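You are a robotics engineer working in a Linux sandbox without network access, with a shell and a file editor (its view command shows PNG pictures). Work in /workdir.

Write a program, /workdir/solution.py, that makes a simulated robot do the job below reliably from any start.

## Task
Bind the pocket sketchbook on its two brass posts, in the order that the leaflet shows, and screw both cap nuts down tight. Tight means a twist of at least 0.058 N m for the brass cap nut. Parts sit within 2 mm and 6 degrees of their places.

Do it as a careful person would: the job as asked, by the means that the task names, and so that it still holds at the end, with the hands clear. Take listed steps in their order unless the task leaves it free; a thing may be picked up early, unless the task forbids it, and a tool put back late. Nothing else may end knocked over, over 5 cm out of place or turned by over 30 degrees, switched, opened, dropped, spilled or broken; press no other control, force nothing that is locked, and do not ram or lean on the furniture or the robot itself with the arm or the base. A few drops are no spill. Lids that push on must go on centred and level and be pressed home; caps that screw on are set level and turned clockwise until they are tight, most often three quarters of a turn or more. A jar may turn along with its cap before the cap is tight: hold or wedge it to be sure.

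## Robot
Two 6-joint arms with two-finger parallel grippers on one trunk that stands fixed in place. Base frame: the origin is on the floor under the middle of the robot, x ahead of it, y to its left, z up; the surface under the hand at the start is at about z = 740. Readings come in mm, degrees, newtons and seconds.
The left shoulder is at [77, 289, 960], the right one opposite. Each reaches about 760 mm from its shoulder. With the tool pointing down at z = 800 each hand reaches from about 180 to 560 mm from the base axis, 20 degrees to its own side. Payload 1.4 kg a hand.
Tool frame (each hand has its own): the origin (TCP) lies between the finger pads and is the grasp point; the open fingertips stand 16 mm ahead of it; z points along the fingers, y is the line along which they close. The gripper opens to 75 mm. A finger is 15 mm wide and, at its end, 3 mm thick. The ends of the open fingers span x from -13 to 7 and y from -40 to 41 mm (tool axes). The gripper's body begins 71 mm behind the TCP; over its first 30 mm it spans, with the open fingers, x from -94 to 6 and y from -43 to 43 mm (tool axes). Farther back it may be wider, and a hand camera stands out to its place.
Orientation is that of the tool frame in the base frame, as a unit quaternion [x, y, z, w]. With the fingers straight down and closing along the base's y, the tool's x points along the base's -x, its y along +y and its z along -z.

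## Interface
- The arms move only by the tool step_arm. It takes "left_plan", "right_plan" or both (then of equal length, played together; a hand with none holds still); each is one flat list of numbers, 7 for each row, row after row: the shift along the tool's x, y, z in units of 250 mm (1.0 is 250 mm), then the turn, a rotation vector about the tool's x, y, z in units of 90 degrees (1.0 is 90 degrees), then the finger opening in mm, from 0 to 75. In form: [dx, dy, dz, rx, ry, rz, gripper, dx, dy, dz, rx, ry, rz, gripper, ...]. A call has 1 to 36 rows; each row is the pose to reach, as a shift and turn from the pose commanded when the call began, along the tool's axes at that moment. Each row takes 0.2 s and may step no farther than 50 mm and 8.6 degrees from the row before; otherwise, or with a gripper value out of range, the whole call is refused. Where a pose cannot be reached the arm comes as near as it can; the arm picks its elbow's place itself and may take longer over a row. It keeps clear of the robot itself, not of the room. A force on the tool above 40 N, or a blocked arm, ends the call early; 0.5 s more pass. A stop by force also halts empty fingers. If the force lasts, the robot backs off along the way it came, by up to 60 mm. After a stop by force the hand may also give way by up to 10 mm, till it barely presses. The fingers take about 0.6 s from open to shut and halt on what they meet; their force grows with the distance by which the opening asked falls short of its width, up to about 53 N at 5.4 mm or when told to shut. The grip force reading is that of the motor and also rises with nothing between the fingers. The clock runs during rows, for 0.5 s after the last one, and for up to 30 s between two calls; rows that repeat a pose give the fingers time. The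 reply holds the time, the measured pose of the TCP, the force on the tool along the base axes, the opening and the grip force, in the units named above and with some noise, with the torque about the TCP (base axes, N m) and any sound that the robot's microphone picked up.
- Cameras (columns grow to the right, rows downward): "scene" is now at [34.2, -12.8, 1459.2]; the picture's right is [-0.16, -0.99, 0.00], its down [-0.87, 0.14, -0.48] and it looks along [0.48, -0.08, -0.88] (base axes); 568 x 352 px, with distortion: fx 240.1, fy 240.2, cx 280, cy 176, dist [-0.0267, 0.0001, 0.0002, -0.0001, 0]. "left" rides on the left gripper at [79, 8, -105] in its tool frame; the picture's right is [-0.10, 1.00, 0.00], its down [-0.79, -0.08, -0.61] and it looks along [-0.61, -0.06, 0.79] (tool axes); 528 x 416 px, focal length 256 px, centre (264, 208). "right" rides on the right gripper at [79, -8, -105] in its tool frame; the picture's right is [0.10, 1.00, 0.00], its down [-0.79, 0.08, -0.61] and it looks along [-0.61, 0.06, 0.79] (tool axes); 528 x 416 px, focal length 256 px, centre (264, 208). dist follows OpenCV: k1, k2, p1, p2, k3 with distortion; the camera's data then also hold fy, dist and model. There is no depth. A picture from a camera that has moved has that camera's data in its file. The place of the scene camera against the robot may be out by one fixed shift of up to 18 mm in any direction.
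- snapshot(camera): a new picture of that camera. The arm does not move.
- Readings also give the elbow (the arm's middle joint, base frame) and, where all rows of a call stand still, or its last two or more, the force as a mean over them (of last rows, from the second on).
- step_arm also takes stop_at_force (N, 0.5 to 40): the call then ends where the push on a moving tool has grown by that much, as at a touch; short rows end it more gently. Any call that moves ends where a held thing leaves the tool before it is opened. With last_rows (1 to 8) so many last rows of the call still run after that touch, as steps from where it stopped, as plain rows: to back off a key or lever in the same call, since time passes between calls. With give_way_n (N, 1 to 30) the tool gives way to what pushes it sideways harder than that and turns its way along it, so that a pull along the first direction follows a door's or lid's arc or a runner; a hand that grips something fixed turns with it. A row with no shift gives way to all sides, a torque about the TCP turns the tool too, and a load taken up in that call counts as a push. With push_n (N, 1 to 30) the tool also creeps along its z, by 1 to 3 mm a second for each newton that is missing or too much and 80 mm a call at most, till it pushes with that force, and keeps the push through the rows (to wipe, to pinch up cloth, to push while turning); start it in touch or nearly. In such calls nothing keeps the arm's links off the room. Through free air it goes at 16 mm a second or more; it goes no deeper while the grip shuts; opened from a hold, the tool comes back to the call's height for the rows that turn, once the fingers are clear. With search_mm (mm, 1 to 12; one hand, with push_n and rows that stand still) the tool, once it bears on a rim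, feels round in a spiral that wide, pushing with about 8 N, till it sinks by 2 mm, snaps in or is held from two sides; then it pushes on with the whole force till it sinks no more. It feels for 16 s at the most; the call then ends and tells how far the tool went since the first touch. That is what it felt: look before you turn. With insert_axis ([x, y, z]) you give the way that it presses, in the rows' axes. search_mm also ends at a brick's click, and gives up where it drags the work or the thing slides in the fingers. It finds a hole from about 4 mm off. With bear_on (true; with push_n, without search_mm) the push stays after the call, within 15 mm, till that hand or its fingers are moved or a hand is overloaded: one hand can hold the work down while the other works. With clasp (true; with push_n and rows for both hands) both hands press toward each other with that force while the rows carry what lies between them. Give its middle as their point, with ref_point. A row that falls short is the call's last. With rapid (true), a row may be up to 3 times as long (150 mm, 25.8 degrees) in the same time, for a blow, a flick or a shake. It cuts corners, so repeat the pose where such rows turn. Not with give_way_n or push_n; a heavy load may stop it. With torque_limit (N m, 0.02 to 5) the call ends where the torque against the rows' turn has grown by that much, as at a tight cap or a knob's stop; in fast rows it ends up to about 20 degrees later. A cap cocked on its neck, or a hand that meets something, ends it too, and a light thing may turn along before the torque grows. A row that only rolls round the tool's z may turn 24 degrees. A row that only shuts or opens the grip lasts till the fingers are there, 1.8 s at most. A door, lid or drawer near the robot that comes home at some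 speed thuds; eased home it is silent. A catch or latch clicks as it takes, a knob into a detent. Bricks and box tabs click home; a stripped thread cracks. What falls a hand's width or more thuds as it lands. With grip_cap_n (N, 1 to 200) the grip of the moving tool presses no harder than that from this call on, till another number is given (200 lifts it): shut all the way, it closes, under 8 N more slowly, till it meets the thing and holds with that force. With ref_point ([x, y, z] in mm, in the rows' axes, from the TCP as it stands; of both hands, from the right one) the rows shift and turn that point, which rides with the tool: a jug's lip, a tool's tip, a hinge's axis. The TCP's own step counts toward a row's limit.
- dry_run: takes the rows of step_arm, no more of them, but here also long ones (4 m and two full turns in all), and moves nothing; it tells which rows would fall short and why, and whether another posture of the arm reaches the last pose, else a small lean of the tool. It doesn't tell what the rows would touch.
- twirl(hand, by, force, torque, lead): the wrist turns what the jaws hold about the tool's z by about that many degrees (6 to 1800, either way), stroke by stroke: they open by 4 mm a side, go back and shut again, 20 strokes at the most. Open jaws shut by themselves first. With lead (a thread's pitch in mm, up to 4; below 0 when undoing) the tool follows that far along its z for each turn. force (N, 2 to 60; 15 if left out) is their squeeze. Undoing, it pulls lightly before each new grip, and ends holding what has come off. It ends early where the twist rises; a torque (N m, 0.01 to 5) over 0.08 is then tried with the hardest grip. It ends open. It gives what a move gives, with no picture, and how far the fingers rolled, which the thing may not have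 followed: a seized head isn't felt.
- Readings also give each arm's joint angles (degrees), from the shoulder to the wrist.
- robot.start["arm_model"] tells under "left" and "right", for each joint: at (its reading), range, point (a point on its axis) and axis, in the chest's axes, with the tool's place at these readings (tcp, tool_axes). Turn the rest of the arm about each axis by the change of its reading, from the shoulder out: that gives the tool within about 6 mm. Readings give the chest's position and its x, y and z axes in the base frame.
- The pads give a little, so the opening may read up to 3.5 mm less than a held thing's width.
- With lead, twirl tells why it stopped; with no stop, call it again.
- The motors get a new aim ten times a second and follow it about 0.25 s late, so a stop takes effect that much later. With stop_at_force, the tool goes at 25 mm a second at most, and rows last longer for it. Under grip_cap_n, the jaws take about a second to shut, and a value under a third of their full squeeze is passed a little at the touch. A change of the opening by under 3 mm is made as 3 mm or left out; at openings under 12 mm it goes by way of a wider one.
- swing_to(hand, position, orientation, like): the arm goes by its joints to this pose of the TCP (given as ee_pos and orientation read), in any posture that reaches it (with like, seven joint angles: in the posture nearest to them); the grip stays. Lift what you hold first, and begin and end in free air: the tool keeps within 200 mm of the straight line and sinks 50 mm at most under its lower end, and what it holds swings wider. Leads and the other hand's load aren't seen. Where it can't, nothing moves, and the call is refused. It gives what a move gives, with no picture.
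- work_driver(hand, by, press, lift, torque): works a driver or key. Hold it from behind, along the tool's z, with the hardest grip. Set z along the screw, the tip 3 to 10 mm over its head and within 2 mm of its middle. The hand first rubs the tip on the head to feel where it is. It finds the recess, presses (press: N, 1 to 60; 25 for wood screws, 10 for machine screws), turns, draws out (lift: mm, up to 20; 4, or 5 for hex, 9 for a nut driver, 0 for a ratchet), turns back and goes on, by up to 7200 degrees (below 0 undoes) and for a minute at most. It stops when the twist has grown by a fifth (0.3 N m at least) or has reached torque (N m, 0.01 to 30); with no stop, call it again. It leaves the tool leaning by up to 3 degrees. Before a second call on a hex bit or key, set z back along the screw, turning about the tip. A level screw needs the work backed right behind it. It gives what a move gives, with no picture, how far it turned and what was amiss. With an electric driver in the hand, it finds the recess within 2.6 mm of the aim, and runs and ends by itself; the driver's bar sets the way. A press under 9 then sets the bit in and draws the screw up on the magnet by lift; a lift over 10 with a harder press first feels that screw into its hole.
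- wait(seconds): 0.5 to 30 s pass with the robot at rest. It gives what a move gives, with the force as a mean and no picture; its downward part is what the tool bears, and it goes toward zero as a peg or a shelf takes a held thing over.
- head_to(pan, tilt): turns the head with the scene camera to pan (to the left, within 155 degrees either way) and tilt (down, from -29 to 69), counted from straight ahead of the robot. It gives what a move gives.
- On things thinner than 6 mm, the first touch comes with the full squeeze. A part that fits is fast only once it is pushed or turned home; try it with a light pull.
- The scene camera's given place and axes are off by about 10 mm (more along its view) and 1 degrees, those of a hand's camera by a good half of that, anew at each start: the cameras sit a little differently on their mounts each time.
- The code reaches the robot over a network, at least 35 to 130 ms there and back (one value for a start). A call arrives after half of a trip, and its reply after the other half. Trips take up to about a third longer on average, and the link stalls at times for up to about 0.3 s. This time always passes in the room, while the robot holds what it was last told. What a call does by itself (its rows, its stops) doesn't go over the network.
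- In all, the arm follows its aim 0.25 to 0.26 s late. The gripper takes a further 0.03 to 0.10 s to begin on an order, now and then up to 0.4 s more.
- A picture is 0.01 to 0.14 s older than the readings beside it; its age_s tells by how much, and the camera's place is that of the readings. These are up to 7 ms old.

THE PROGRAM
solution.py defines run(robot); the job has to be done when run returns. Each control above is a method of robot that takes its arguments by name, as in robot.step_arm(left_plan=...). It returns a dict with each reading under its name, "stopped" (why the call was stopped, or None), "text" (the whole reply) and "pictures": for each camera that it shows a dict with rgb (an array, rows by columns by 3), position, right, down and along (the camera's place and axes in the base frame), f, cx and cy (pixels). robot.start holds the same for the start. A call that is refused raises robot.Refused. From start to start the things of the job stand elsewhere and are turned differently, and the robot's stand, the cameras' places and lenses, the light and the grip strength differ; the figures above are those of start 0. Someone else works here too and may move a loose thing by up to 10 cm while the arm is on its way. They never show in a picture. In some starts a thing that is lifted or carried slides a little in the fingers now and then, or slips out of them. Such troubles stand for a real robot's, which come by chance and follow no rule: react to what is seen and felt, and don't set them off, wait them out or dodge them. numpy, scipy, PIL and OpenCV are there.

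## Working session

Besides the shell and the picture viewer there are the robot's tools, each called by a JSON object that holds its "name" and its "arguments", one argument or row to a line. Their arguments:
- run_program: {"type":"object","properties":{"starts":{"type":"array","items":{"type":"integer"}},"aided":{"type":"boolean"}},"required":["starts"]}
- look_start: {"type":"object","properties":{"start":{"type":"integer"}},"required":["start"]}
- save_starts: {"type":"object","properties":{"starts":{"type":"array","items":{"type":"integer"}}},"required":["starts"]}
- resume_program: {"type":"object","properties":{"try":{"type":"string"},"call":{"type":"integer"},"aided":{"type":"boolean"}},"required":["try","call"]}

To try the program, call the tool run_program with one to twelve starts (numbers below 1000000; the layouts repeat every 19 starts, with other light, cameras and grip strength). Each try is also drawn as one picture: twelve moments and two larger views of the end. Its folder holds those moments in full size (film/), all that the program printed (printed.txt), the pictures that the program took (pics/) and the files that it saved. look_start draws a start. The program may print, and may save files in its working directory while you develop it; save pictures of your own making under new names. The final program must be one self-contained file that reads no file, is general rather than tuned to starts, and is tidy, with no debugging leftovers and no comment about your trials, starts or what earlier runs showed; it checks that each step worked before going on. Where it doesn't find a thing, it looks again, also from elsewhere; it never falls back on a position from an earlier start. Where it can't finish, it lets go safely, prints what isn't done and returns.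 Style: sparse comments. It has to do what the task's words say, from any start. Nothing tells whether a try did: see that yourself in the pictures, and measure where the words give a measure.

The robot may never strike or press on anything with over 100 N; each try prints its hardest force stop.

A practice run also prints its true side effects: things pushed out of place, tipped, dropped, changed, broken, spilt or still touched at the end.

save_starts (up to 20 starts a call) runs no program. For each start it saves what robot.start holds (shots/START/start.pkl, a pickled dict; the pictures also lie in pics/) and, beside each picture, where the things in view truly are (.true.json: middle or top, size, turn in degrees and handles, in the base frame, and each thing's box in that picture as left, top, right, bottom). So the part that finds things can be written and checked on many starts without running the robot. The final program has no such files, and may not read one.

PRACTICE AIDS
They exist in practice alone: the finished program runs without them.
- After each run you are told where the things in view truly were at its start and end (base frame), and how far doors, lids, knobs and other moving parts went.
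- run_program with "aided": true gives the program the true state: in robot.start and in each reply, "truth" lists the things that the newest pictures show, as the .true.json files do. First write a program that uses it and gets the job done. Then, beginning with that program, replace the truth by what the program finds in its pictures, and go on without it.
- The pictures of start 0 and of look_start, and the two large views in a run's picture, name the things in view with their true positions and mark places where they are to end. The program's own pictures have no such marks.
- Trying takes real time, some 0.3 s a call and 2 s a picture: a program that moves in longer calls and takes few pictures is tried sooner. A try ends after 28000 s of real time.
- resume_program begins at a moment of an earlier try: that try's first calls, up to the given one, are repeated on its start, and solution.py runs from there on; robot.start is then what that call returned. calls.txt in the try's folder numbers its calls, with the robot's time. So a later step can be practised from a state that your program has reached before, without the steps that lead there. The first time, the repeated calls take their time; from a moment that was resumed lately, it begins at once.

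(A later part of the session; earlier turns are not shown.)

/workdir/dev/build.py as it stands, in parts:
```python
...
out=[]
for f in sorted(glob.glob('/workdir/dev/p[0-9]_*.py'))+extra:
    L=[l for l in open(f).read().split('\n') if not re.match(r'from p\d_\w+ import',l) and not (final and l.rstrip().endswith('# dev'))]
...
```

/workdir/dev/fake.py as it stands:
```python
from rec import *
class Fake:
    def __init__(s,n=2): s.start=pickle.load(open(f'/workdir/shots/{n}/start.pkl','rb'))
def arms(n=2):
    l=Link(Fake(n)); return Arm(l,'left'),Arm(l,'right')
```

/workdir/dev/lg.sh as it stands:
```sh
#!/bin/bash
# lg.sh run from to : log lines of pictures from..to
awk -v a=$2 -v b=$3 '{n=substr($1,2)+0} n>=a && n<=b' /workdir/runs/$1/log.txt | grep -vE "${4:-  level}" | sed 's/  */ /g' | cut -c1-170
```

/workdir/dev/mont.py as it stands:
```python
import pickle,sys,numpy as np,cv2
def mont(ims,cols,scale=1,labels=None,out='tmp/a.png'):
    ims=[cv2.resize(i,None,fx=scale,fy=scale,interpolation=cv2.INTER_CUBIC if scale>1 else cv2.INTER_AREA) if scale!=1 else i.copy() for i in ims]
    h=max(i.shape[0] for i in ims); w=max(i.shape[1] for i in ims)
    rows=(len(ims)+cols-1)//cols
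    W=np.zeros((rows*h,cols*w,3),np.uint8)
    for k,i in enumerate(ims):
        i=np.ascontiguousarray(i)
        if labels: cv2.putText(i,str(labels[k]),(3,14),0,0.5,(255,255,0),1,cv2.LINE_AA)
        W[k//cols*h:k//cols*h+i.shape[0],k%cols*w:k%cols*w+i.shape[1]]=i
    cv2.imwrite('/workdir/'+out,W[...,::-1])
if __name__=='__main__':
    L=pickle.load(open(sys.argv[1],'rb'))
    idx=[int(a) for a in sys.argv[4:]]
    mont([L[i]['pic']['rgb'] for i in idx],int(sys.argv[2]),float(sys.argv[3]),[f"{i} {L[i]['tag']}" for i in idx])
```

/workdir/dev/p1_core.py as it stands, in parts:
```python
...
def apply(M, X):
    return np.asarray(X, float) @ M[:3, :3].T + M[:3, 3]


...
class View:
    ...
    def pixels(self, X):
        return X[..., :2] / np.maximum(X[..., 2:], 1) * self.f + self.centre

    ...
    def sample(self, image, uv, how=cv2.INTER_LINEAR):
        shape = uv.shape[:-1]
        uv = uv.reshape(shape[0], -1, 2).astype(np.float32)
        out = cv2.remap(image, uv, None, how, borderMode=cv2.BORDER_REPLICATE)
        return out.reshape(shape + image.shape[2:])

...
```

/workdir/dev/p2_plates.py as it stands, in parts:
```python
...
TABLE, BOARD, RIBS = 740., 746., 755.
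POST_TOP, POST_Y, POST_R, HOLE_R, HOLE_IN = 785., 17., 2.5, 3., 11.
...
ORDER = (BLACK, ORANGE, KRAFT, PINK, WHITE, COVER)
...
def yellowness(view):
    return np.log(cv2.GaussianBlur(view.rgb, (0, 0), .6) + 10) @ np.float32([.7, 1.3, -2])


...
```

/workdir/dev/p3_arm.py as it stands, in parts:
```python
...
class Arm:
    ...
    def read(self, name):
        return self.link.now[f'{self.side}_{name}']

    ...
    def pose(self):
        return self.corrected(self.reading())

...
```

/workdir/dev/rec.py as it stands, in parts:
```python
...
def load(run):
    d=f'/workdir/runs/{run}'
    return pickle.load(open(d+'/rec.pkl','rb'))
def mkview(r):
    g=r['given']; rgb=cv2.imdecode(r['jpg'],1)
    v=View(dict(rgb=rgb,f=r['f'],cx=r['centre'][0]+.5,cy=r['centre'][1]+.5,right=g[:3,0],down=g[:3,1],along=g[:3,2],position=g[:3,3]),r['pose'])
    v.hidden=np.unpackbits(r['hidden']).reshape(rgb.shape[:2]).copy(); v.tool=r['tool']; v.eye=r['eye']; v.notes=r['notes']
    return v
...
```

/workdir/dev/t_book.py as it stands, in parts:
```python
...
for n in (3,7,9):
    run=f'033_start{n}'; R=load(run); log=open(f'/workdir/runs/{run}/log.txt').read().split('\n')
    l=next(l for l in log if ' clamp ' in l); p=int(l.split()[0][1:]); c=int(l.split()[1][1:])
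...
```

```bash
cd /workdir; dev/lg.sh 034_start9 48 71; dev/lg.sh 034_start6 72 92 | cut -c1-150; python3 dev/rec.py 034_start9 3 1.6 100,30,430,330 51 54 57 58 69 70
```

```text
p48 c139 see pink divider 1.0 1.13 [0.45 2.26 0.7 0.11 0.11 0.2 ]
p49 c141 see pink divider 1.0 1.13 [ 0.27 -1.31 -0.04 0.08 0.08 -0.24]
p49 c141 down [-0.93 0.45 0.24 0. -0.13 -0.19] [-0.4, -0.4, 1.4]
p49 c141 width 53.2 29.6
p50 c146 held 1.0 [-0.03 0.4 -0.06 -0.34 0.27 0.8 ]
p51 c149 book 0.93 1.0 0.83 1 [-1.74 -1.1 -0.26 -0.25 0.05 -0.06]
p52 c151 book 0.94 0.99 0.87 1 [ 1.08 -1.91 0.05 -0.33 0.08 -0.31]
p53 c153 held 1.0 [ 0.15 0.12 2.44 0.14 4.14 -0.2 ]
p53 c153 track 0.97 65 [ 0.26 0.54 0.04 -0.16] E [ 1.26 0.08 7.83 0.06 3.94 -0.14] [-0.1, -0.3, 0.6]
p54 c155 track 0.99 69 [ 0.07 -0.06 -0.01 0.01] E [ 1.87 0.15 5.41 0.05 -0.51 -0.24] [-1.2, 0.1, 0.8]
p55 c157 track 0.99 69 [-0.15 0.01 0.04 0.05] E [ 1.93 0.16 5.45 0.09 -0.28 0.11] [-0.1, -0.2, 0.5]
p56 c159 track 0.95 64 [-0.21 0.07 -0.14 -0.12] E [ 0.35 -0.1 4.57 0.02 -0.12 0.29] [0.2, 0.4, 0.6]
p57 c161 track 0.98 57 [ 0.23 -0.04 -0.23 -0.04] E [ 0.24 -1.15 -0.51 0.02 0. -0.13] [-1.1, 1.0, 2.6]
p58 c164 held 1.0 [ 0.14 0.01 1.33 -0.07 2.64 0.02]
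p58 c164 book 0.93 0.98 0.85 1 [-0.09 -0.29 -0.07 -0.08 -0. 0.05]
p59 c166 track 0.95 63 [ 0.07 0.16 0.02 -0.15] E [-0.5 -1.91 2.36 -0.22 0.13 0.05] [-1.3, -0.9, -0.1]
p60 c168 track 1.0 67 [0.32 0.03 0.1 0. ] E [ 0.25 0.14 4.26 0.11 -0.02 0.12] [-0.9, 0.6, 0.9]
p61 c170 track 0.94 64 [-0.15 0.14 -0.14 0.03] E [ 1.61 -0.12 -0.06 0.25 -0.17 -0.02] [0.7, 2.0, 3.7]
p62 c173 book 0.89 0.95 0.8 1 [ 0.08 -0. 0.17 -0.15 -0.03 -1.05]
p63 c175 track 0.97 64 [ 0.01 -0.05 -0.21 -0.28] E [-1.42 -0.2 3.98 -0.05 0.12 0.23] [-1.1, -0.9, 0.2]
p64 c177 track 1.0 69 [-0.03 0.04 0.18 0.06] E [ 0.63 0.42 4.25 0.06 0.1 -0.14] [-0.4, 0.2, 0.8]
p65 c179 track 0.98 64 [ 0.22 -0.13 -0.2 0.06] E [ 1.17 0.73 -0.06 0.17 0.08 -0.18] [-0.5, -0.2, 3.9]
p66 c182 book 0.92 0.98 0.83 1 [-0.14 -0.03 0.12 -0.11 0.09 -1.23]
p67 c184 track 0.91 64 [ 0.04 0.33 0. -0.2 ] E [-0.2 -0.62 3.48 -0.06 -0.17 0.3 ] [-0.6, -0.2, 0.7]
p68 c186 track 0.99 67 [-0.04 -0.27 0.15 -0.09] E [0.12 0.99 4.97 0.01 0.01 0.05] [0.7, 0.0, 0.5]
p69 c188 track 0.94 51 [-0.21 0.36 0.09 -0.02] E [ 0.44 -0.13 -6.18 0.08 0.02 -0.23] [0.5, -0.3, 0.5]
p69 c188 sway pink divider -13.0 [ 1.18 -0.68 -0.98] [-2.0, -1.0, 0.7]
p69 c188 release 5.01 -13.99 [0.88 0.32 0.9 ] [-0.3, -0.1, 0.6]
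p70 c193 see pink divider 0.94 0.27 [-5.93 1.2 0.32 0.58 -1.31 -0.66]
p70 c193 seat pink divider 0 0.32 [ 0.78 -1.2 0.01]
p70 c193 CKPT 193 t 352.2 01:37:15
p70 c193 relocate white page block 0.61 right 70.0 [ 9.42 -0. 179.75] to [358.75 193.46 748. ] -120.0
p71 c195 see white page block 0.99 1.0 [ 2.06 1.7 -0.4 -0.32 -0.43 0.15]
p72 c219 held 0.78 [ 3.41 -2.9 -0.35 -0.36 -1.51 -0.19]
p73 c222 held 1.0 [-0.11 -0.07 0.03 0.67 1.26 0.4 ]
p73 c222 book 0.94 1.0 0.85 1 [ 6.31 0.52 0.29 -0.18 0.05 0.47]
p74 c224 book 0.93 1.0 0.81 1 [ 1.25 -1.73 0.15 -0.25 -0.14 -0.21]
p75 c226 track 0.98 60 [ 0.15 -0.1 0.09 -0.12] E [ 1.09 0.21 4.84 0.32 -0.25 0.15] [0.4, 0.0, 0.1]
p76 c228 track 1.0 62 [-0.22 -0.05 -0.19 0.01] E [ 1.72 0.36 5.45 0.22 -0.29 0.16] [-0.7, 0.7, 0.0]
p77 c230 track 1.0 61 [ 0.08 0.02 -0.04 0.01] E [ 1.48 1. 5.02 0.25 -0.4 -0.09] [0.1, 0.9, 0.4]
p78 c232 track 0.96 57 [ 0.09 0.29 0.01 -0.02] E [-0.01 -0.51 4.4 -0.04 -0.05 0.08] [0.4, 0.9, 0.7]
p79 c234 track 0.98 55 [-0.27 -0.23 -0.27 0.02] E [ 1.86 0.12 -0.31 0.2 -0.21 -0.18] [-0.5, 0.0, 3.4]
p80 c237 book 0.92 1.0 0.8 1 [ 0.63 -0.07 0.28 -0.07 -0.13 0.57]
p81 c239 track 0.97 59 [-0.33 0.17 -0.19 -0.02] E [ 0.74 -0.21 4.66 0.05 0.19 -0.04] [-0.9, -0.8, -0.1]
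p82 c241 track 0.97 59 [ 0.2 -0.05 -0.08 -0.07] E [ 0.27 -0.24 4.38 0.04 -0.01 0.12] [-1.2, -0.9, 0.2]
p83 c243 track 0.98 55 [-0.05 -0.08 -0.19 -0.01] E [ 1.5 -0. -0.54 0.3 -0.26 -0.13] [0.1, 1.0, 2.9]
p84 c246 book 0.95 1.0 0.87 1 [ 0.17 0.04 0.04 -0.09 -0.11 -1.01]
p85 c248 track 0.98 60 [-0.33 -0.05 -0.18 -0.06] E [ 0.71 0.9 5.45 0.34 -0.08 0.11] [0.1, 0.1, 0.2]
p86 c250 track 0.93 56 [ 0.22 -0.01 -0.01 -0.14] E [-0.4 -0.02 3.49 0.08 0.21 0.48] [0.2, 1.1, 0.0]
p87 c252 track 1.0 55 [-0.25 0.08 -0.08 0.13] E [ 1.11 -0.09 -0.63 0.37 0.14 -0.27] [-0.4, -0.2, 4.2]
p88 c255 book 0.97 0.99 0.94 1 [ 0.43 0.24 -0.31 -0.11 -0.25 0.26]
p89 c257 track 1.0 57 [-0.04 -0.24 0.17 -0.09] E [ 0.77 0.43 4.32 0.19 -0.06 0.13] [-0.1, 0.8, 0.5]
p90 c259 track 0.98 56 [-0.12 -0.1 -0.05 -0.09] E [ 0.74 -0.02 3.37 0.1 0.18 0.14] [0.2, 0.4, 0.1]
p91 c261 track 0.96 47 [-0.07 0.09 -0.19 -0.04] E [ 0.59 -0.7 -4.36 0.22 0.05 0.09] [-1.2, -0.5, 1.0]
p91 c261 sway pink divider -13.0 [ 2.29 -0.59 0.54] [-3.2, -0.8, 0.5]
p91 c261 release 0.15 -18.85 [ 0.68 0.62 -0.69] [-0.7, -0.2, 1.9]
p92 c266 see pink divider 1.0 0.92 [-0.08 0.73 0.91 0.06 0.2 0.2 ]
p92 c266 seat pink divider 0 0.91 [ 0.03 0.21 -0. ]
p92 c266 CKPT 266 t 526.4 01:40:34
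```

View /workdir/tmp/a.png

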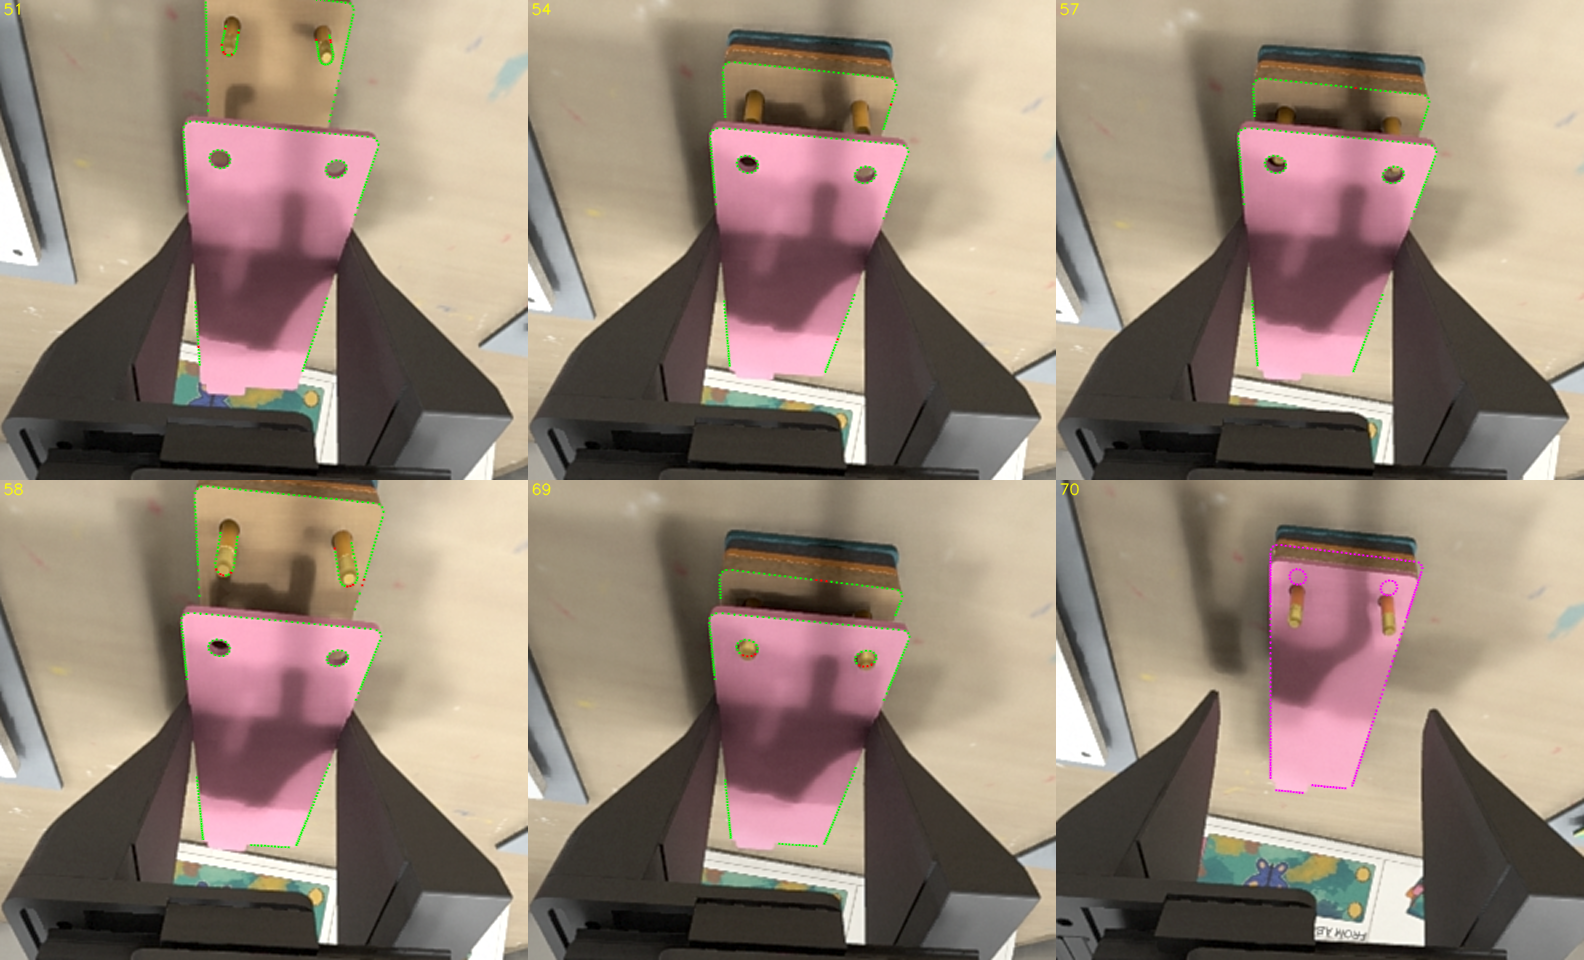

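```bash
cd /workdir/dev; cat > /tmp/t2.py <<'E'
import sys,re; sys.path.insert(0,'/workdir/dev')
from t_move import *
import glob
allr=[]
for d in sorted(glob.glob('/workdir/runs/034_start*')):
    log=open(d+'/log.txt').read().split('\n'); rows=[]; prev=None; cur=None; nut=False
    for l in log:
        w=l.split()
        if len(w)>3 and w[2]=='see': cur=w[3]
        if 'inspect' in l: cur='nut'
        if ' track ' in l:
            E=np.array(re.search(r'E \[(.*?)\]',l).group(1).split(),float)
            if E[2]<1 and prev is not None and prev[2]>1: rows.append((cur,prev,E))
            prev=E
    print(d[-8:],' '.join('%s%s(%.1f,%.1f)'%(c[:2],'' if E[2]<-2.5 else '!',E[0],E[1]) for c,p,E in rows)); allr+=rows
for ok in (1,0):
    R=[(p,E) for c,p,E in allr if (E[2]<-2.5)==ok and c!='nut']; P=np.array([r[0] for r in R]);E=np.array([r[1] for r in R])
    print(ok,len(R),P.mean(0),E.mean(0),E.std(0))
for n in (0,5,6,13,9,12,1,3):
    run=f'034_start{n}'; R=load(run); log=open(f'/workdir/runs/{run}/log.txt').read().split('\n')
    out=[]
    for l in log:
        w=l.split()
        if len(w)>3 and w[2]=='see' and w[3] in('white','painted'):
            i=int(w[0][1:]); v=mkview(R[i]); M=[k['M'] for t,k in v.notes if t=='see'][0]
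            plate=next(p for p in ORDER if p.name.startswith(w[3]))
            h=POST_TOP-TABLE-4-sum(p.thick for p in ORDER[:ORDER.index(plate)+1])
            W=v.pose@M
            y=v.sample(yellowness(v),v.pixels(apply(M,[(0,s*POST_Y,h-2) for s in(1,-1)])))
            out.append('%d %s %s%.1f,%.1f'%(i,w[3][:3],'*' if abs(W[1,3])<100 and abs(W[0,3]-350)<40 else ' ',*y))
    print(n,' | '.join(out))
E
python3 /tmp/t2.py
```

```text
4_start0 bl(0.3,-0.9) or(-0.2,-0.4) kr(-0.3,-0.4) pi(0.6,-0.3) wh(0.3,-0.3) pa!(-0.6,-1.0) pa(-0.8,0.5) nu!(-0.7,-0.4) nu!(0.1,-0.0)
4_start1 bl(0.4,-0.8) or(-0.2,-0.6) kr(-0.1,-0.4) pi!(1.7,0.1) pi(0.4,0.1) wh(-0.1,-0.5) pa(-0.2,-1.2) nu!(0.6,-0.3) nu(0.6,0.6)
_start10 bl(0.1,-0.8) or(-0.5,0.3) kr!(-0.6,-0.1) kr!(0.1,-0.7) kr(0.1,-0.8) pi!(1.0,-0.4) pi(0.4,0.1) wh(-0.3,-0.5) pa(0.0,0.4) nu(0.5,-0.0)
_start12 bl(0.2,-0.8) or(-0.3,-0.1) kr(-0.6,-0.2) pi(-0.2,-0.7) wh!(-2.2,-0.4) wh(1.6,-0.3) pa(-0.3,-0.3) nu(0.5,-0.6) nu!(-1.0,0.3)
_start13 bl(-0.4,-0.7)
4_start3 bl(0.6,-0.2) or(0.1,0.2) kr(-0.5,0.1) pi(0.2,-0.1) wh(-0.4,-0.7) pa(-0.3,-0.8) nu!(-1.0,0.1) nu!(-0.6,0.2)
4_start4 bl(1.0,0.0) or(-0.5,-0.5) kr(-0.4,-0.7) pi(0.5,-0.3) wh(-0.3,0.1) pa(-1.0,-0.5) nu(0.4,0.6) nu!(-0.9,1.1)
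4_start5 bl(-0.2,-0.6) bl(-0.4,0.4) or(-0.5,-0.4) kr(-0.5,0.7) pi!(2.5,0.7) pi!(0.9,0.6) pi!(0.8,0.1) pi(1.3,-0.2) wh(-0.7,-0.5) pa(-0.7,-1.0) nu!(0.1,-0.1) nu!(-0.3,-0.0)
4_start6 bl(0.8,-0.4) or(-0.7,-0.6) kr(-0.4,-0.5) pi!(1.9,0.1) pi!(1.5,-0.0) pi!(1.1,-0.1) pi(0.6,-0.7) wh(-0.6,-0.3) pa(0.0,-0.1) nu!(-0.7,0.3) nu!(-2.4,1.6) nu!(0.2,-0.0)
4_start7 bl(-0.4,-0.6) or(-0.1,-0.0) kr(-0.4,-0.6) pi(0.4,-0.1) wh(-1.1,-0.2) pa(-1.0,-0.5) nu(0.8,0.5) nu(0.1,-0.4)
4_start8 bl(0.9,-0.5) or(-0.1,-0.5) kr!(-1.4,1.2) kr(-0.3,-0.6) pi(0.6,-0.9) wh(0.0,-0.8) pa(-0.3,-0.6) nu!(-1.5,0.1)
4_start9 bl(0.6,-0.3) or(-0.9,0.5) kr(-0.4,-0.1) pi!(0.2,-1.1) pi!(1.6,-0.1) pi!(1.2,0.7) pi(0.4,-0.1) wh(-0.4,-0.4) pa(-1.1,-0.0) nu(1.5,-0.4)
1 68 [0.01 0.05 4.02 0.02 0.02 0.02] [-0.1  -0.34 -5.71 -0.03  0.01 -0.19] [0.55 0.38 1.04 0.18 0.16 0.14]
0 16 [ 0.16  0.03  3.9   0.06 -0.01  0.1 ] [ 0.61 -0.02 -0.55  0.18 -0.06 -0.16] [1.24 0.61 0.42 0.17 0.25 0.12]
0 52 whi  0.1,0.1 | 53 whi  0.0,-0.0 | 56 whi  0.1,0.2 | 57 whi  0.0,0.1 | 58 whi  0.1,0.1 | 68 whi *1.7,1.6 | 69 pai  -0.4,-0.0 | 70 pai  -0.4,-0.0 | 81 pai *1.7,1.8 | 82 pai *1.6,1.9
5 146 whi  0.1,0.1 | 147 whi  0.0,0.0 | 150 whi  0.2,0.2 | 151 whi  0.2,0.2 | 152 whi  0.2,0.2 | 159 whi *1.0,0.4 | 160 whi *1.7,1.7 | 161 pai  -0.5,-0.0 | 162 pai  -0.3,0.0 | 170 pai *1.4,1.4 | 171 pai *1.8,1.8
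6 93 whi  -0.0,0.5 | 94 whi  0.2,0.1 | 95 whi  0.0,0.1 | 98 whi  0.0,0.1 | 99 whi  0.1,0.1 | 100 whi  0.1,0.2 | 107 whi *1.8,1.4 | 108 pai  -0.4,-0.1 | 109 pai  -0.4,0.0 | 116 pai *1.6,1.8 | 117 pai *1.6,1.9
13 
9 71 whi  0.1,0.1 | 72 whi  0.0,0.1 | 75 whi  0.1,0.2 | 76 whi  0.1,0.0 | 77 whi  0.1,0.1 | 85 whi *1.4,1.6 | 86 pai  -0.6,-0.2 | 87 pai  -0.5,-0.1 | 96 pai *1.7,1.8 | 97 pai *1.5,1.7
12 68 whi  -0.0,-0.0 | 69 whi  -0.0,-0.0 | 70 whi  -0.1,-0.0 | 73 whi  0.3,-0.0 | 74 whi  -0.0,0.1 | 75 whi  0.0,0.2 | 87 whi *1.8,1.7 | 88 pai  -0.6,-0.2 | 89 pai  -0.5,-0.1 | 96 pai *1.4,1.7 | 97 pai *1.4,1.8
1 60 whi  0.2,0.1 | 61 whi  0.1,0.1 | 64 whi  0.2,0.2 | 65 whi  0.2,0.2 | 66 whi  0.2,0.2 | 73 whi *1.6,1.6 | 74 pai  -0.5,-0.0 | 75 pai  -0.4,-0.0 | 82 pai *1.5,1.7 | 83 pai *1.4,1.6
3 50 whi  0.3,0.3 | 51 whi  0.4,0.2 | 54 whi *0.3,0.3 | 55 whi *0.3,0.2 | 56 whi *0.2,0.3 | 63 whi *2.2,1.7 | 64 pai  -0.3,-0.1 | 65 pai  -0.3,-0.0 | 73 pai *1.9,1.6 | 74 pai *2.1,1.7
```

```bash
cd /workdir/dev; cat ed.py; for f in p3_arm p4_table p5_binder p6_nuts; do cp $f.py old/${f}_d.py; done; grep -n "corrected" p*.py
```

```text
class Ed:
    def __init__(s,f): s.f='/workdir/dev/'+f; s.s=open(s.f).read()
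    def sub(s,a,b):
        assert s.s.count(a)==1,(s.f,a,s.s.count(a)); s.s=s.s.replace(a,b); return s
    def between(s,a,b,new):
        assert s.s.count(a)==1,(s.f,a,s.s.count(a))
        i=s.s.index(a); j=s.s.index(b,i) if b else len(s.s); s.s=s.s[:i]+new+s.s[j:]; return s
    def save(s): open(s.f,'w').write(s.s)
p3_arm.py:107:        M = self.corrected(M, -1)
p3_arm.py:144:        """Take in a measured error of the corrected pose at these joint angles."""
p3_arm.py:156:    def corrected(self, M, sense=1):
p3_arm.py:161:        return self.corrected(self.reading())
p3_arm.py:166:        view.pose = self.corrected(view.tool) @ self.eye
p3_arm.py:184:        view.pose = self.corrected(view.tool) @ self.eye
p3_arm.py:224:        q0, q1 = self.joints(self.reading()), self.joints(self.corrected(goal, -1))
p3_arm.py:250:        q = self.joints(self.corrected(goal, -1))
p3_arm.py:264:        first = self.forward(self.joints(self.corrected(start, -1)) + self.trail)
p3_arm.py:269:        q = np.array([self.joints(self.corrected(M, -1)) for M in poses])
```

```bash
cd /workdir; grep -n -B6 -A22 "TROUBLE" runs/034_start12/log.txt | sed 's/  */ /g' | cut -c1-160; grep -E "pull|in tool|touch|width|held nut|inspect|right " runs/034_start{0,6,13,8}/log.txt | grep -v "level\|post in\|relocate\|skew\|calib" | sed 's/  */ /g; s/runs.034_//; s/.log.txt//' | cut -c1-150 | grep -v "width 5"
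```

```text
101-p47 c152 level right [-0.11 -0.11] -0.02 had [-0.72 -5.19 3.13]
102-p48 c155 see pink divider 0.99 1.13 [ 0.75 -0.3 -0.11 0.05 -0.01 -0. ]
103-p48 c155 level right [-0.05 0.01] 0.11 had [-0.78 -5.23 2.93]
104-p48 c155 down [-2.89 0.79 0.34 0.16 -0.67 -0.07] [6.3, 0.4, 0.2]
105-p48 c155 width 53.3 28.8
106-p48 c155 HALT stopped in row 8 (right hand): the held thing left the tool; the commanded pose is now the measured one [74.9 53.3] [74.9 3.2]
107:p48 c155 TROUBLE the right arm was stopped: stopped in row 8 (right hand): the held thing left the tool; the commanded pose is now the measured one
108-p48 c155 go < pick < stack_next < next_step < work
109-p56 c181 found kraft page block [446. 6. 759.] 1.32
110-p56 c181 found white page block [ 575. -231. 764.] 1.3
111-p56 c181 found pink divider [ 578. -314. 755.] 1.32
112-p56 c181 found painted cover [550. 165. 759.] 1.23
113-p56 c181 nuts 0.65@393,211 0.39@520,-175 0.34@404,212 0.25@402,215 0.23@510,-171 0.13@394,443
114-p56 c181 CKPT 181 t 364.4 01:37:30
115-p57 c183 see pink divider 0.97 1.08 [3.77 0.65 0.04 0.18 0.01 0.13]
116-p57 c183 level right [-0.18 -0.01] -0.05 had [-0.79 -5.23 2.91]
117-p58 c185 see pink divider 1.0 1.1 [ 0.44 -0.64 -0.07 -0.01 0.02 -0.04]
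118-p58 c185 level right [ 0.01 -0.02] 0.08 had [-0.82 -5.21 2.99]
119-p58 c185 down [-0.75 0.87 -0.47 0.08 0. -0.26] [-2.8, 0.5, 0.1]
120-p58 c185 width 53.3 28.3
121-p59 c190 held 0.83 [-0.93 0.65 -0.23 0.19 -0.02 -0.19]
122-p60 c193 held 0.98 [ 1.52 0.08 -0.06 -0.16 0.19 -0.01]
123-p60 c193 book 0.85 0.97 0.67 5 [ 5.57 4.52 0.38 -0.22 0.08 0.24]
124-p60 c193 level right [ 0.23 -0.03] -0.35 had [ 2.71 -4.54 3.63]
125-p61 c195 book 0.83 0.97 0.62 1 [ 0.99 -1.95 -0.03 -0.11 -0.07 -0.22]
126-p61 c195 level right [0.09 0.09] -0.02 had [ 2.76 -4.61 3.5 ]
127-p62 c197 track 0.92 52 [ 0.13 -0.32 -0.3 -0.02] E [-1.24 1.71 2.41 0.2 0.28 0.26] [0.3, -0.3, 1.0]
128-p63 c199 track 0.94 52 [-0.3 0.22 -0.27 -0.17] E [-0.62 0.23 2.34 -0. 0.26 0.1 ] [0.0, -0.6, 0.3]
129-p64 c201 track 0.94 48 [ 0.32 -0.24 -0.14 0.19] E [-2.19 0.41 1.13 -0.14 0.31 -0.31] [-1.5, -0.9, 0.7]
start0:p86 c257 inspect [298.68 163.84 747.5 ] [-1. -0.05 0. ] 2.05 2.33 0.28 740.0
start0:p86 c257 right left 0 8 90.0 to [330. 90. 740.] 22.14 -34 18.24
start0:p87 c261 in tool -0.3 -0.12 41.83 [0.5, 0.2, 1.2]
start0:p88 c263 in tool 1.96 -0.14 25.12 [0.5, 0.4, 0.2]
start0:p89 c265 in tool -0.3 0.11 10.2 [0.5, 0.5, 2.3]
start0:p89 c265 touch -0.32 10.11 [-1.0, 0.3, 4.0]
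start0:p89 c265 width 14.8
start0:p92 c288 inspect [337.93 92. 746. ] [0. 0. 1.] 1.0 1.0 0.6 740.0
start0:p93 c292 in tool -1.37 -1.24 41.86 [-0.3, 0.6, -0.4]
start0:p94 c294 in tool -1.52 -0.46 25.82 [1.3, 0.5, 0.5]
start0:p95 c296 in tool -0.25 -0.75 11.27 [1.5, -0.7, 1.8]
start0:p95 c296 touch -0.22 11.08 [0.0, -0.3, 3.1]
start0:p95 c296 width 14.8
start0:p96 c300 held nut 1.0 19 [ 0.64 -0.08 10.02] free [ 1. -0.11 9.57]
start0:p97 c303 held nut 1.0 19 [ 0.62 -0.1 10.01] free [ 0.96 -0.11 9.55]
start0:p98 c305 held nut 0.95 19 [ 0.61 -0.07 10.01] free [ 0.55 -0.06 10.08]
start0:p99 c308 held nut 1.0 19 [ 0.63 0.06 10.01] free [0.7 0.1 9.89]
start0:p100 c310 held nut 1.0 19 [ 0.72 -0.08 10.01] free [ 1.31 -0.14 9.25]
start0:p101 c312 held nut 1.0 19 [ 0.73 -0.14 10.01] free [ 1.63 -0.16 8.84]
start0:p102 c314 held nut 1.0 19 [ 0.82 -0.1 10.01] free [ 1.79 -0.1 8.74]
start0:p103 c316 held nut 1.0 19 [ 0.82 -0.09 10.01] free [ 1.82 -0.09 8.71]
start0:p104 c318 held nut 1.0 19 [ 0.84 -0.09 10. ] free [ 1.78 -0.13 8.76]
start0:p104 c318 pull [-0.4 2.45] [-0.6 0.6 1.61] [0.5, -1.0, -2.5]
start0:p108 c336 inspect [ 375.05 -222.81 752. ] [0. 0. 1.] 1.31 1.31 0.58 746.0
start0:p109 c340 in tool 2.01 0.24 42.66 [0.0, 0.1, 1.6]
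start0:p110 c342 in tool 2.39 0.84 25.49 [0.0, 0.6, 1.2]
start0:p111 c344 in tool 1.52 0.24 10.29 [0.6, 0.0, 1.0]
start0:p111 c344 touch 1.75 9.29 [0.1, 0.4, 2.2]
start0:p111 c344 width 14.8
start0:p112 c348 held nut 1.0 18 [ 1.9 -0.06 9.66] free [ 1.75 -0.08 9.87]
start0:p113 c351 held nut 0.95 20 [ 1.92 -0.01 9.66] free [ 1.4 0.04 10.42]
start0:p114 c353 held nut 1.0 18 [ 1.94 -0.08 9.66] free [ 1.72 -0.1 9.98]
start0:p115 c355 held nut 1.0 18 [ 1.95 -0.11 9.66] free [ 1.67 -0.1 10.05]
start0:p116 c357 held nut 0.94 18 [ 1.99 -0.09 9.67] free [ 1.95 -0.08 9.73]
start0:p117 c359 held nut 1.0 18 [ 1.93 -0.11 9.66] free [ 2.1 -0.13 9.42]
start0:p118 c361 held nut 1.0 18 [ 1.97 -0.11 9.66] free [ 2.23 -0.15 9.24]
start0:p119 c363 held nut 1.0 18 [ 1.8 -0.1 9.66] free [ 2.43 -0.12 8.69]
start0:p120 c365 held nut 1.0 18 [ 1.78 -0.06 9.66] free [ 2.07 -0.07 9.2 ]
start0:p121 c367 held nut 1.0 18 [ 1.85 -0.05 9.66] free [ 2.4 -0.08 8.78]
start0:p121 c367 pull [-0.25 0.18] [-0.1 -0.5 1.58] [0.7, 0.4, -1.3]
start6:p22 c71 HALT stopped in row 5 (right hand): the held thing left the tool; the commanded pose is now the measured one [75.1 53.2] [75.1 0. ]
start6:p22 c71 TROUBLE the right arm was stopped: stopped in row 5 (right hand): the held thing left the tool; the commanded pose is now the measured 
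start6:p61 c187 HALT stopped in row 7 (right hand): the held thing left the tool; the commanded pose is now the measured one [75.1 52.9] [75.1 11.9]
start6:p61 c187 TROUBLE the right arm was stopped: stopped in row 7 (right hand): the held thing left the tool; the commanded pose is now the measured
start6:p120 c356 inspect [396.78 344.83 752.07] [0. 0. 1.] 0.83 0.83 0.53 746.0
start6:p121 c360 in tool -0.37 -2.23 42.14 [0.0, 1.0, 0.2]
start6:p122 c362 in tool -0.42 0.13 25.31 [0.3, 0.9, 0.8]
start6:p123 c364 in tool 0.09 0.33 11.25 [0.7, 0.2, 1.9]
start6:p123 c364 touch 0.12 10.95 [-0.5, 0.4, 2.5]
start6:p123 c364 width 14.6
start6:p124 c368 held nut 1.0 19 [ 1.07 -0.03 10.21] free [ 1.08 -0.05 10.17]
start6:p125 c372 held nut 1.0 20 [ 0.96 -0.07 10.21] free [ 0.89 -0.14 10.3 ]
start6:p126 c375 held nut 1.0 19 [ 0.92 0.02 10.21] free [ 1.03 0.07 10.03]
start6:p127 c377 held nut 1.0 19 [ 0.93 0.1 10.21] free [1.22 0.17 9.79]
start6:p128 c379 held nut 1.0 18 [ 0.99 0.14 10.2 ] free [1.53 0.24 9.38]
start6:p129 c381 held nut 1.0 19 [ 1.01 0.16 10.2 ] free [1.58 0.23 9.36]
start6:p130 c383 held nut 1.0 19 [ 0.99 0.1 10.2 ] free [1.34 0.15 9.63]
start6:p131 c385 held nut 1.0 19 [ 0.98 0.16 10.2 ] free [1.44 0.25 9.51]
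start6:p132 c387 held nut 1.0 19 [ 1. 0.18 10.2 ] free [1.37 0.18 9.67]
start6:p133 c389 held nut 1.0 19 [ 1.02 0.16 10.19] free [1.55 0.25 9.4 ]
start6:p133 c389 pull [-0.12 2.38] [-0.5 0.3 1.69] [-0.9, 1.2, -1.5]
start6:p137 c407 inspect [ 411.22 -162.69 748.3 ] [0.05 0.5 0.87] 1.23 2.72 0.57 740.0
start6:p137 c407 right right 90 -16 -29.86 to [ 390. -210. 746.] 15.22 16 3.59
start6:p138 c409 in tool 1.35 4.1 43.5 [-1.3, -1.4, 0.7]
start6:p139 c411 in tool 0.77 -0.29 26.79 [-0.3, 0.7, 1.1]
start6:p140 c413 in tool -0.4 0.08 12.12 [-1.7, 0.3, 1.1]
start6:p140 c413 touch -0.13 11.98 [-1.8, -0.6, 3.6]
start6:p140 c413 width 14.6
start6:p143 c434 inspect [ 389. -210.27 752. ] [0. 0. 1.] 1.6 1.6 0.59 746.0
start6:p144 c438 in tool 0.65 0.63 42.22 [-0.6, 0.2, 1.1]
start6:p145 c440 in tool -0.31 -0.22 25.73 [-0.2, -0.8, 0.9]
start6:p146 c442 in tool 0.02 0.16 10.26 [-0.6, -1.6, 0.7]
start6:p146 c442 touch 0.15 9.76 [0.7, 0.6, 2.1]
start6:p146 c442 width 14.6
start6:p147 c446 held nut 1.0 19 [ 0.14 -0. 9.69] free [ 0.24 -0.01 9.54]
start6:p148 c449 held nut 1.0 19 [ 0.11 -0.07 9.69] free [-0.24 -0.1 10.23]
start6:p149 c452 held nut 1.0 19 [ 0.23 -0.08 9.69] free [ 0.16 -0.11 9.8 ]
start6:p150 c455 held nut 1.0 18 [ 0.24 -0.08 9.69] free [ 0.26 -0.08 9.66]
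start6:p151 c457 held nut 1.0 18 [ 0.25 -0.06 9.69] free [ 0.96 -0.18 8.58]
start6:p152 c459 held nut 0.95 19 [ 0.22 -0.07 9.69] free [ 0.73 -0.08 8.92]
start6:p153 c461 held nut 0.95 19 [0.21 0. 9.69] free [0.68 0.04 8.95]
start6:p154 c463 held nut 0.95 19 [ 0.19 -0.11 9.68] free [ 1.09 -0.15 8.36]
start6:p155 c465 held nut 0.94 18 [ 0.21 -0.16 9.68] free [ 1.1 -0.23 8.36]
start6:p156 c467 held nut 1.0 17 [ 0.19 -0.08 9.68] free [0.5 0.01 9.23]
start6:p157 c469 held nut 1.0 19 [ 0.25 -0.07 9.68] free [0.69 0.02 8.93]
start6:p158 c471 held nut 1.0 19 [ 0.27 -0.03 9.68] free [0.44 0.03 9.36]
start6:p158 c471 pull [-0.05 -0.02] [-1. -0.7 1.48] [-0.4, 1.9, -1.5]
start8:p109 c322 inspect [407.45 245.28 752. ] [0. 0. 1.] 0.9 0.9 0.6 746.0
start8:p110 c326 in tool 1.1 -1.65 41.26 [0.4, 0.3, 1.1]
start8:p111 c328 in tool 0.55 0.71 24.22 [-0.4, 0.3, 0.9]
start8:p112 c330 in tool 0.7 0.65 10.28 [1.2, 0.3, 1.2]
start8:p112 c330 touch 0.72 9.78 [-1.2, 0.2, 3.3]
start8:p112 c330 width 14.7
start8:p113 c334 held nut 1.0 19 [ 0.96 -0.17 10.19] free [ 0.7 -0.24 10.58]
start8:p114 c338 held nut 0.9 20 [ 1.94 -0.17 10.2 ] free [ 0. -0. 13.01]
start8:p115 c341 held nut 0.95 20 [ 1.83 -0.05 10.2 ] free [ 0.12 -0.07 12.88]
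start8:p116 c344 held nut 1.0 19 [ 1.83 0.01 10.21] free [ 0.21 -0.05 12.76]
start8:p117 c346 held nut 1.0 20 [ 1.91 0.06 10.21] free [ 0.87 -0.06 11.96]
start8:p118 c348 held nut 1.0 18 [ 1.95 0.05 10.21] free [ 1.36 0.03 11.17]
start8:p119 c350 held nut 1.0 18 [ 2.01 0.12 10.21] free [ 1.42 0.11 11.16]
start8:p120 c352 held nut 1.0 18 [ 2.04 0.14 10.21] free [ 1.44 0.1 11.17]
start8:p121 c354 held nut 1.0 20 [ 2.13 0.11 10.22] free [ 1.16 -0.04 11.76]
start8:p122 c356 held nut 1.0 20 [ 2.17 0.17 10.22] free [ 1.31 0.05 11.67]
start8:p123 c358 held nut 0.95 21 [ 2.32 0.19 10.22] free [ 1.3 0.09 11.92]
start8:p124 c360 held nut 1.0 18 [ 2.31 0.16 10.23] free [ 0.86 0.06 12.63]
start8:p125 c362 held nut 1.0 20 [ 2.34 0.2 10.23] free [ 1.17 0.06 12.16]
start8:p126 c364 held nut 1.0 18 [ 2.32 0.16 10.23] free [ 1.1 0.07 12.26]
start8:p126 c364 pull [-0.01 -0.04] [0. 0. 1.45] [-0.2, 0.1, -1.2]
start8:p130 c382 inspect [ 534.95 -516.32 746. ] [0. 0. 1.] 0.99 0.99 0.6 740.0
start8:p131 c387 in tool 2.45 -4.0 44.52 [0.6, 0.3, 0.5]
start8:p132 c389 in tool 1.19 -2.1 25.43 [1.5, -0.3, -0.7]
start8:p133 c391 in tool 1.85 -3.24 13.27 [1.7, -1.1, 0.2]
start8:p134 c393 in tool 0.32 -1.29 9.79 [2.0, -1.2, 0.6]
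start8:p134 c393 touch 0.7 8.3 [1.8, -1.1, 1.7]
start8:p134 c393 width 14.7
start8:p135 c397 held nut 1.0 18 [ 0.99 -0.17 9.16] free [ 1.32 -0.25 8.72]
start8:p136 c401 held nut 1.0 18 [ 0.95 -0.2 9.16] free [ 0.38 -0.02 10.05]
start8:p137 c403 held nut 0.94 18 [ 1.08 -0.26 9.16] free [ 0.56 -0.3 9.86]
start8:p138 c405 held nut 1.0 18 [ 1.08 -0.26 9.16] free [ 0.44 -0.24 10. ]
start8:p139 c407 held nut 1.0 17 [ 1.09 -0.36 9.17] free [ 1.07 -0.32 9.25]
start8:p140 c409 held nut 1.0 17 [ 1.07 -0.41 9.16] free [ 1.37 -0.49 8.74]
start8:p141 c411 held nut 1.0 17 [ 1.03 -0.44 9.16] free [ 1.41 -0.51 8.66]
start8:p142 c413 held nut 1.0 17 [ 1.08 -0.35 9.16] free [ 1.21 -0.31 9.01]
start8:p143 c415 held nut 1.0 17 [ 1.07 -0.37 9.16] free [ 1.43 -0.42 8.67]
start8:p144 c417 held nut 0.94 17 [ 1.09 -0.31 9.16] free [ 1.23 -0.32 8.96]
start8:p145 c419 held nut 0.94 17 [ 1.05 -0.38 9.16] free [ 1.61 -0.49 8.38]
start8:p146 c421 held nut 0.89 19 [ 1.8 -0.23 9.16] free [ 2.33 -0.19 8.37]
start8:p147 c423 held nut 0.94 17 [ 1.71 -0.25 9.16] free [ 2.26 -0.21 8.43]
start8:p148 c425 held nut 0.89 18 [ 1.76 -0.13 9.16] free [ 2.09 -0.13 8.71]
start8:p148 c425 pull [ 0.05 -0.04] [-0.5 -0.4 1.87] [-1.7, -1.4, -1.7]
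```

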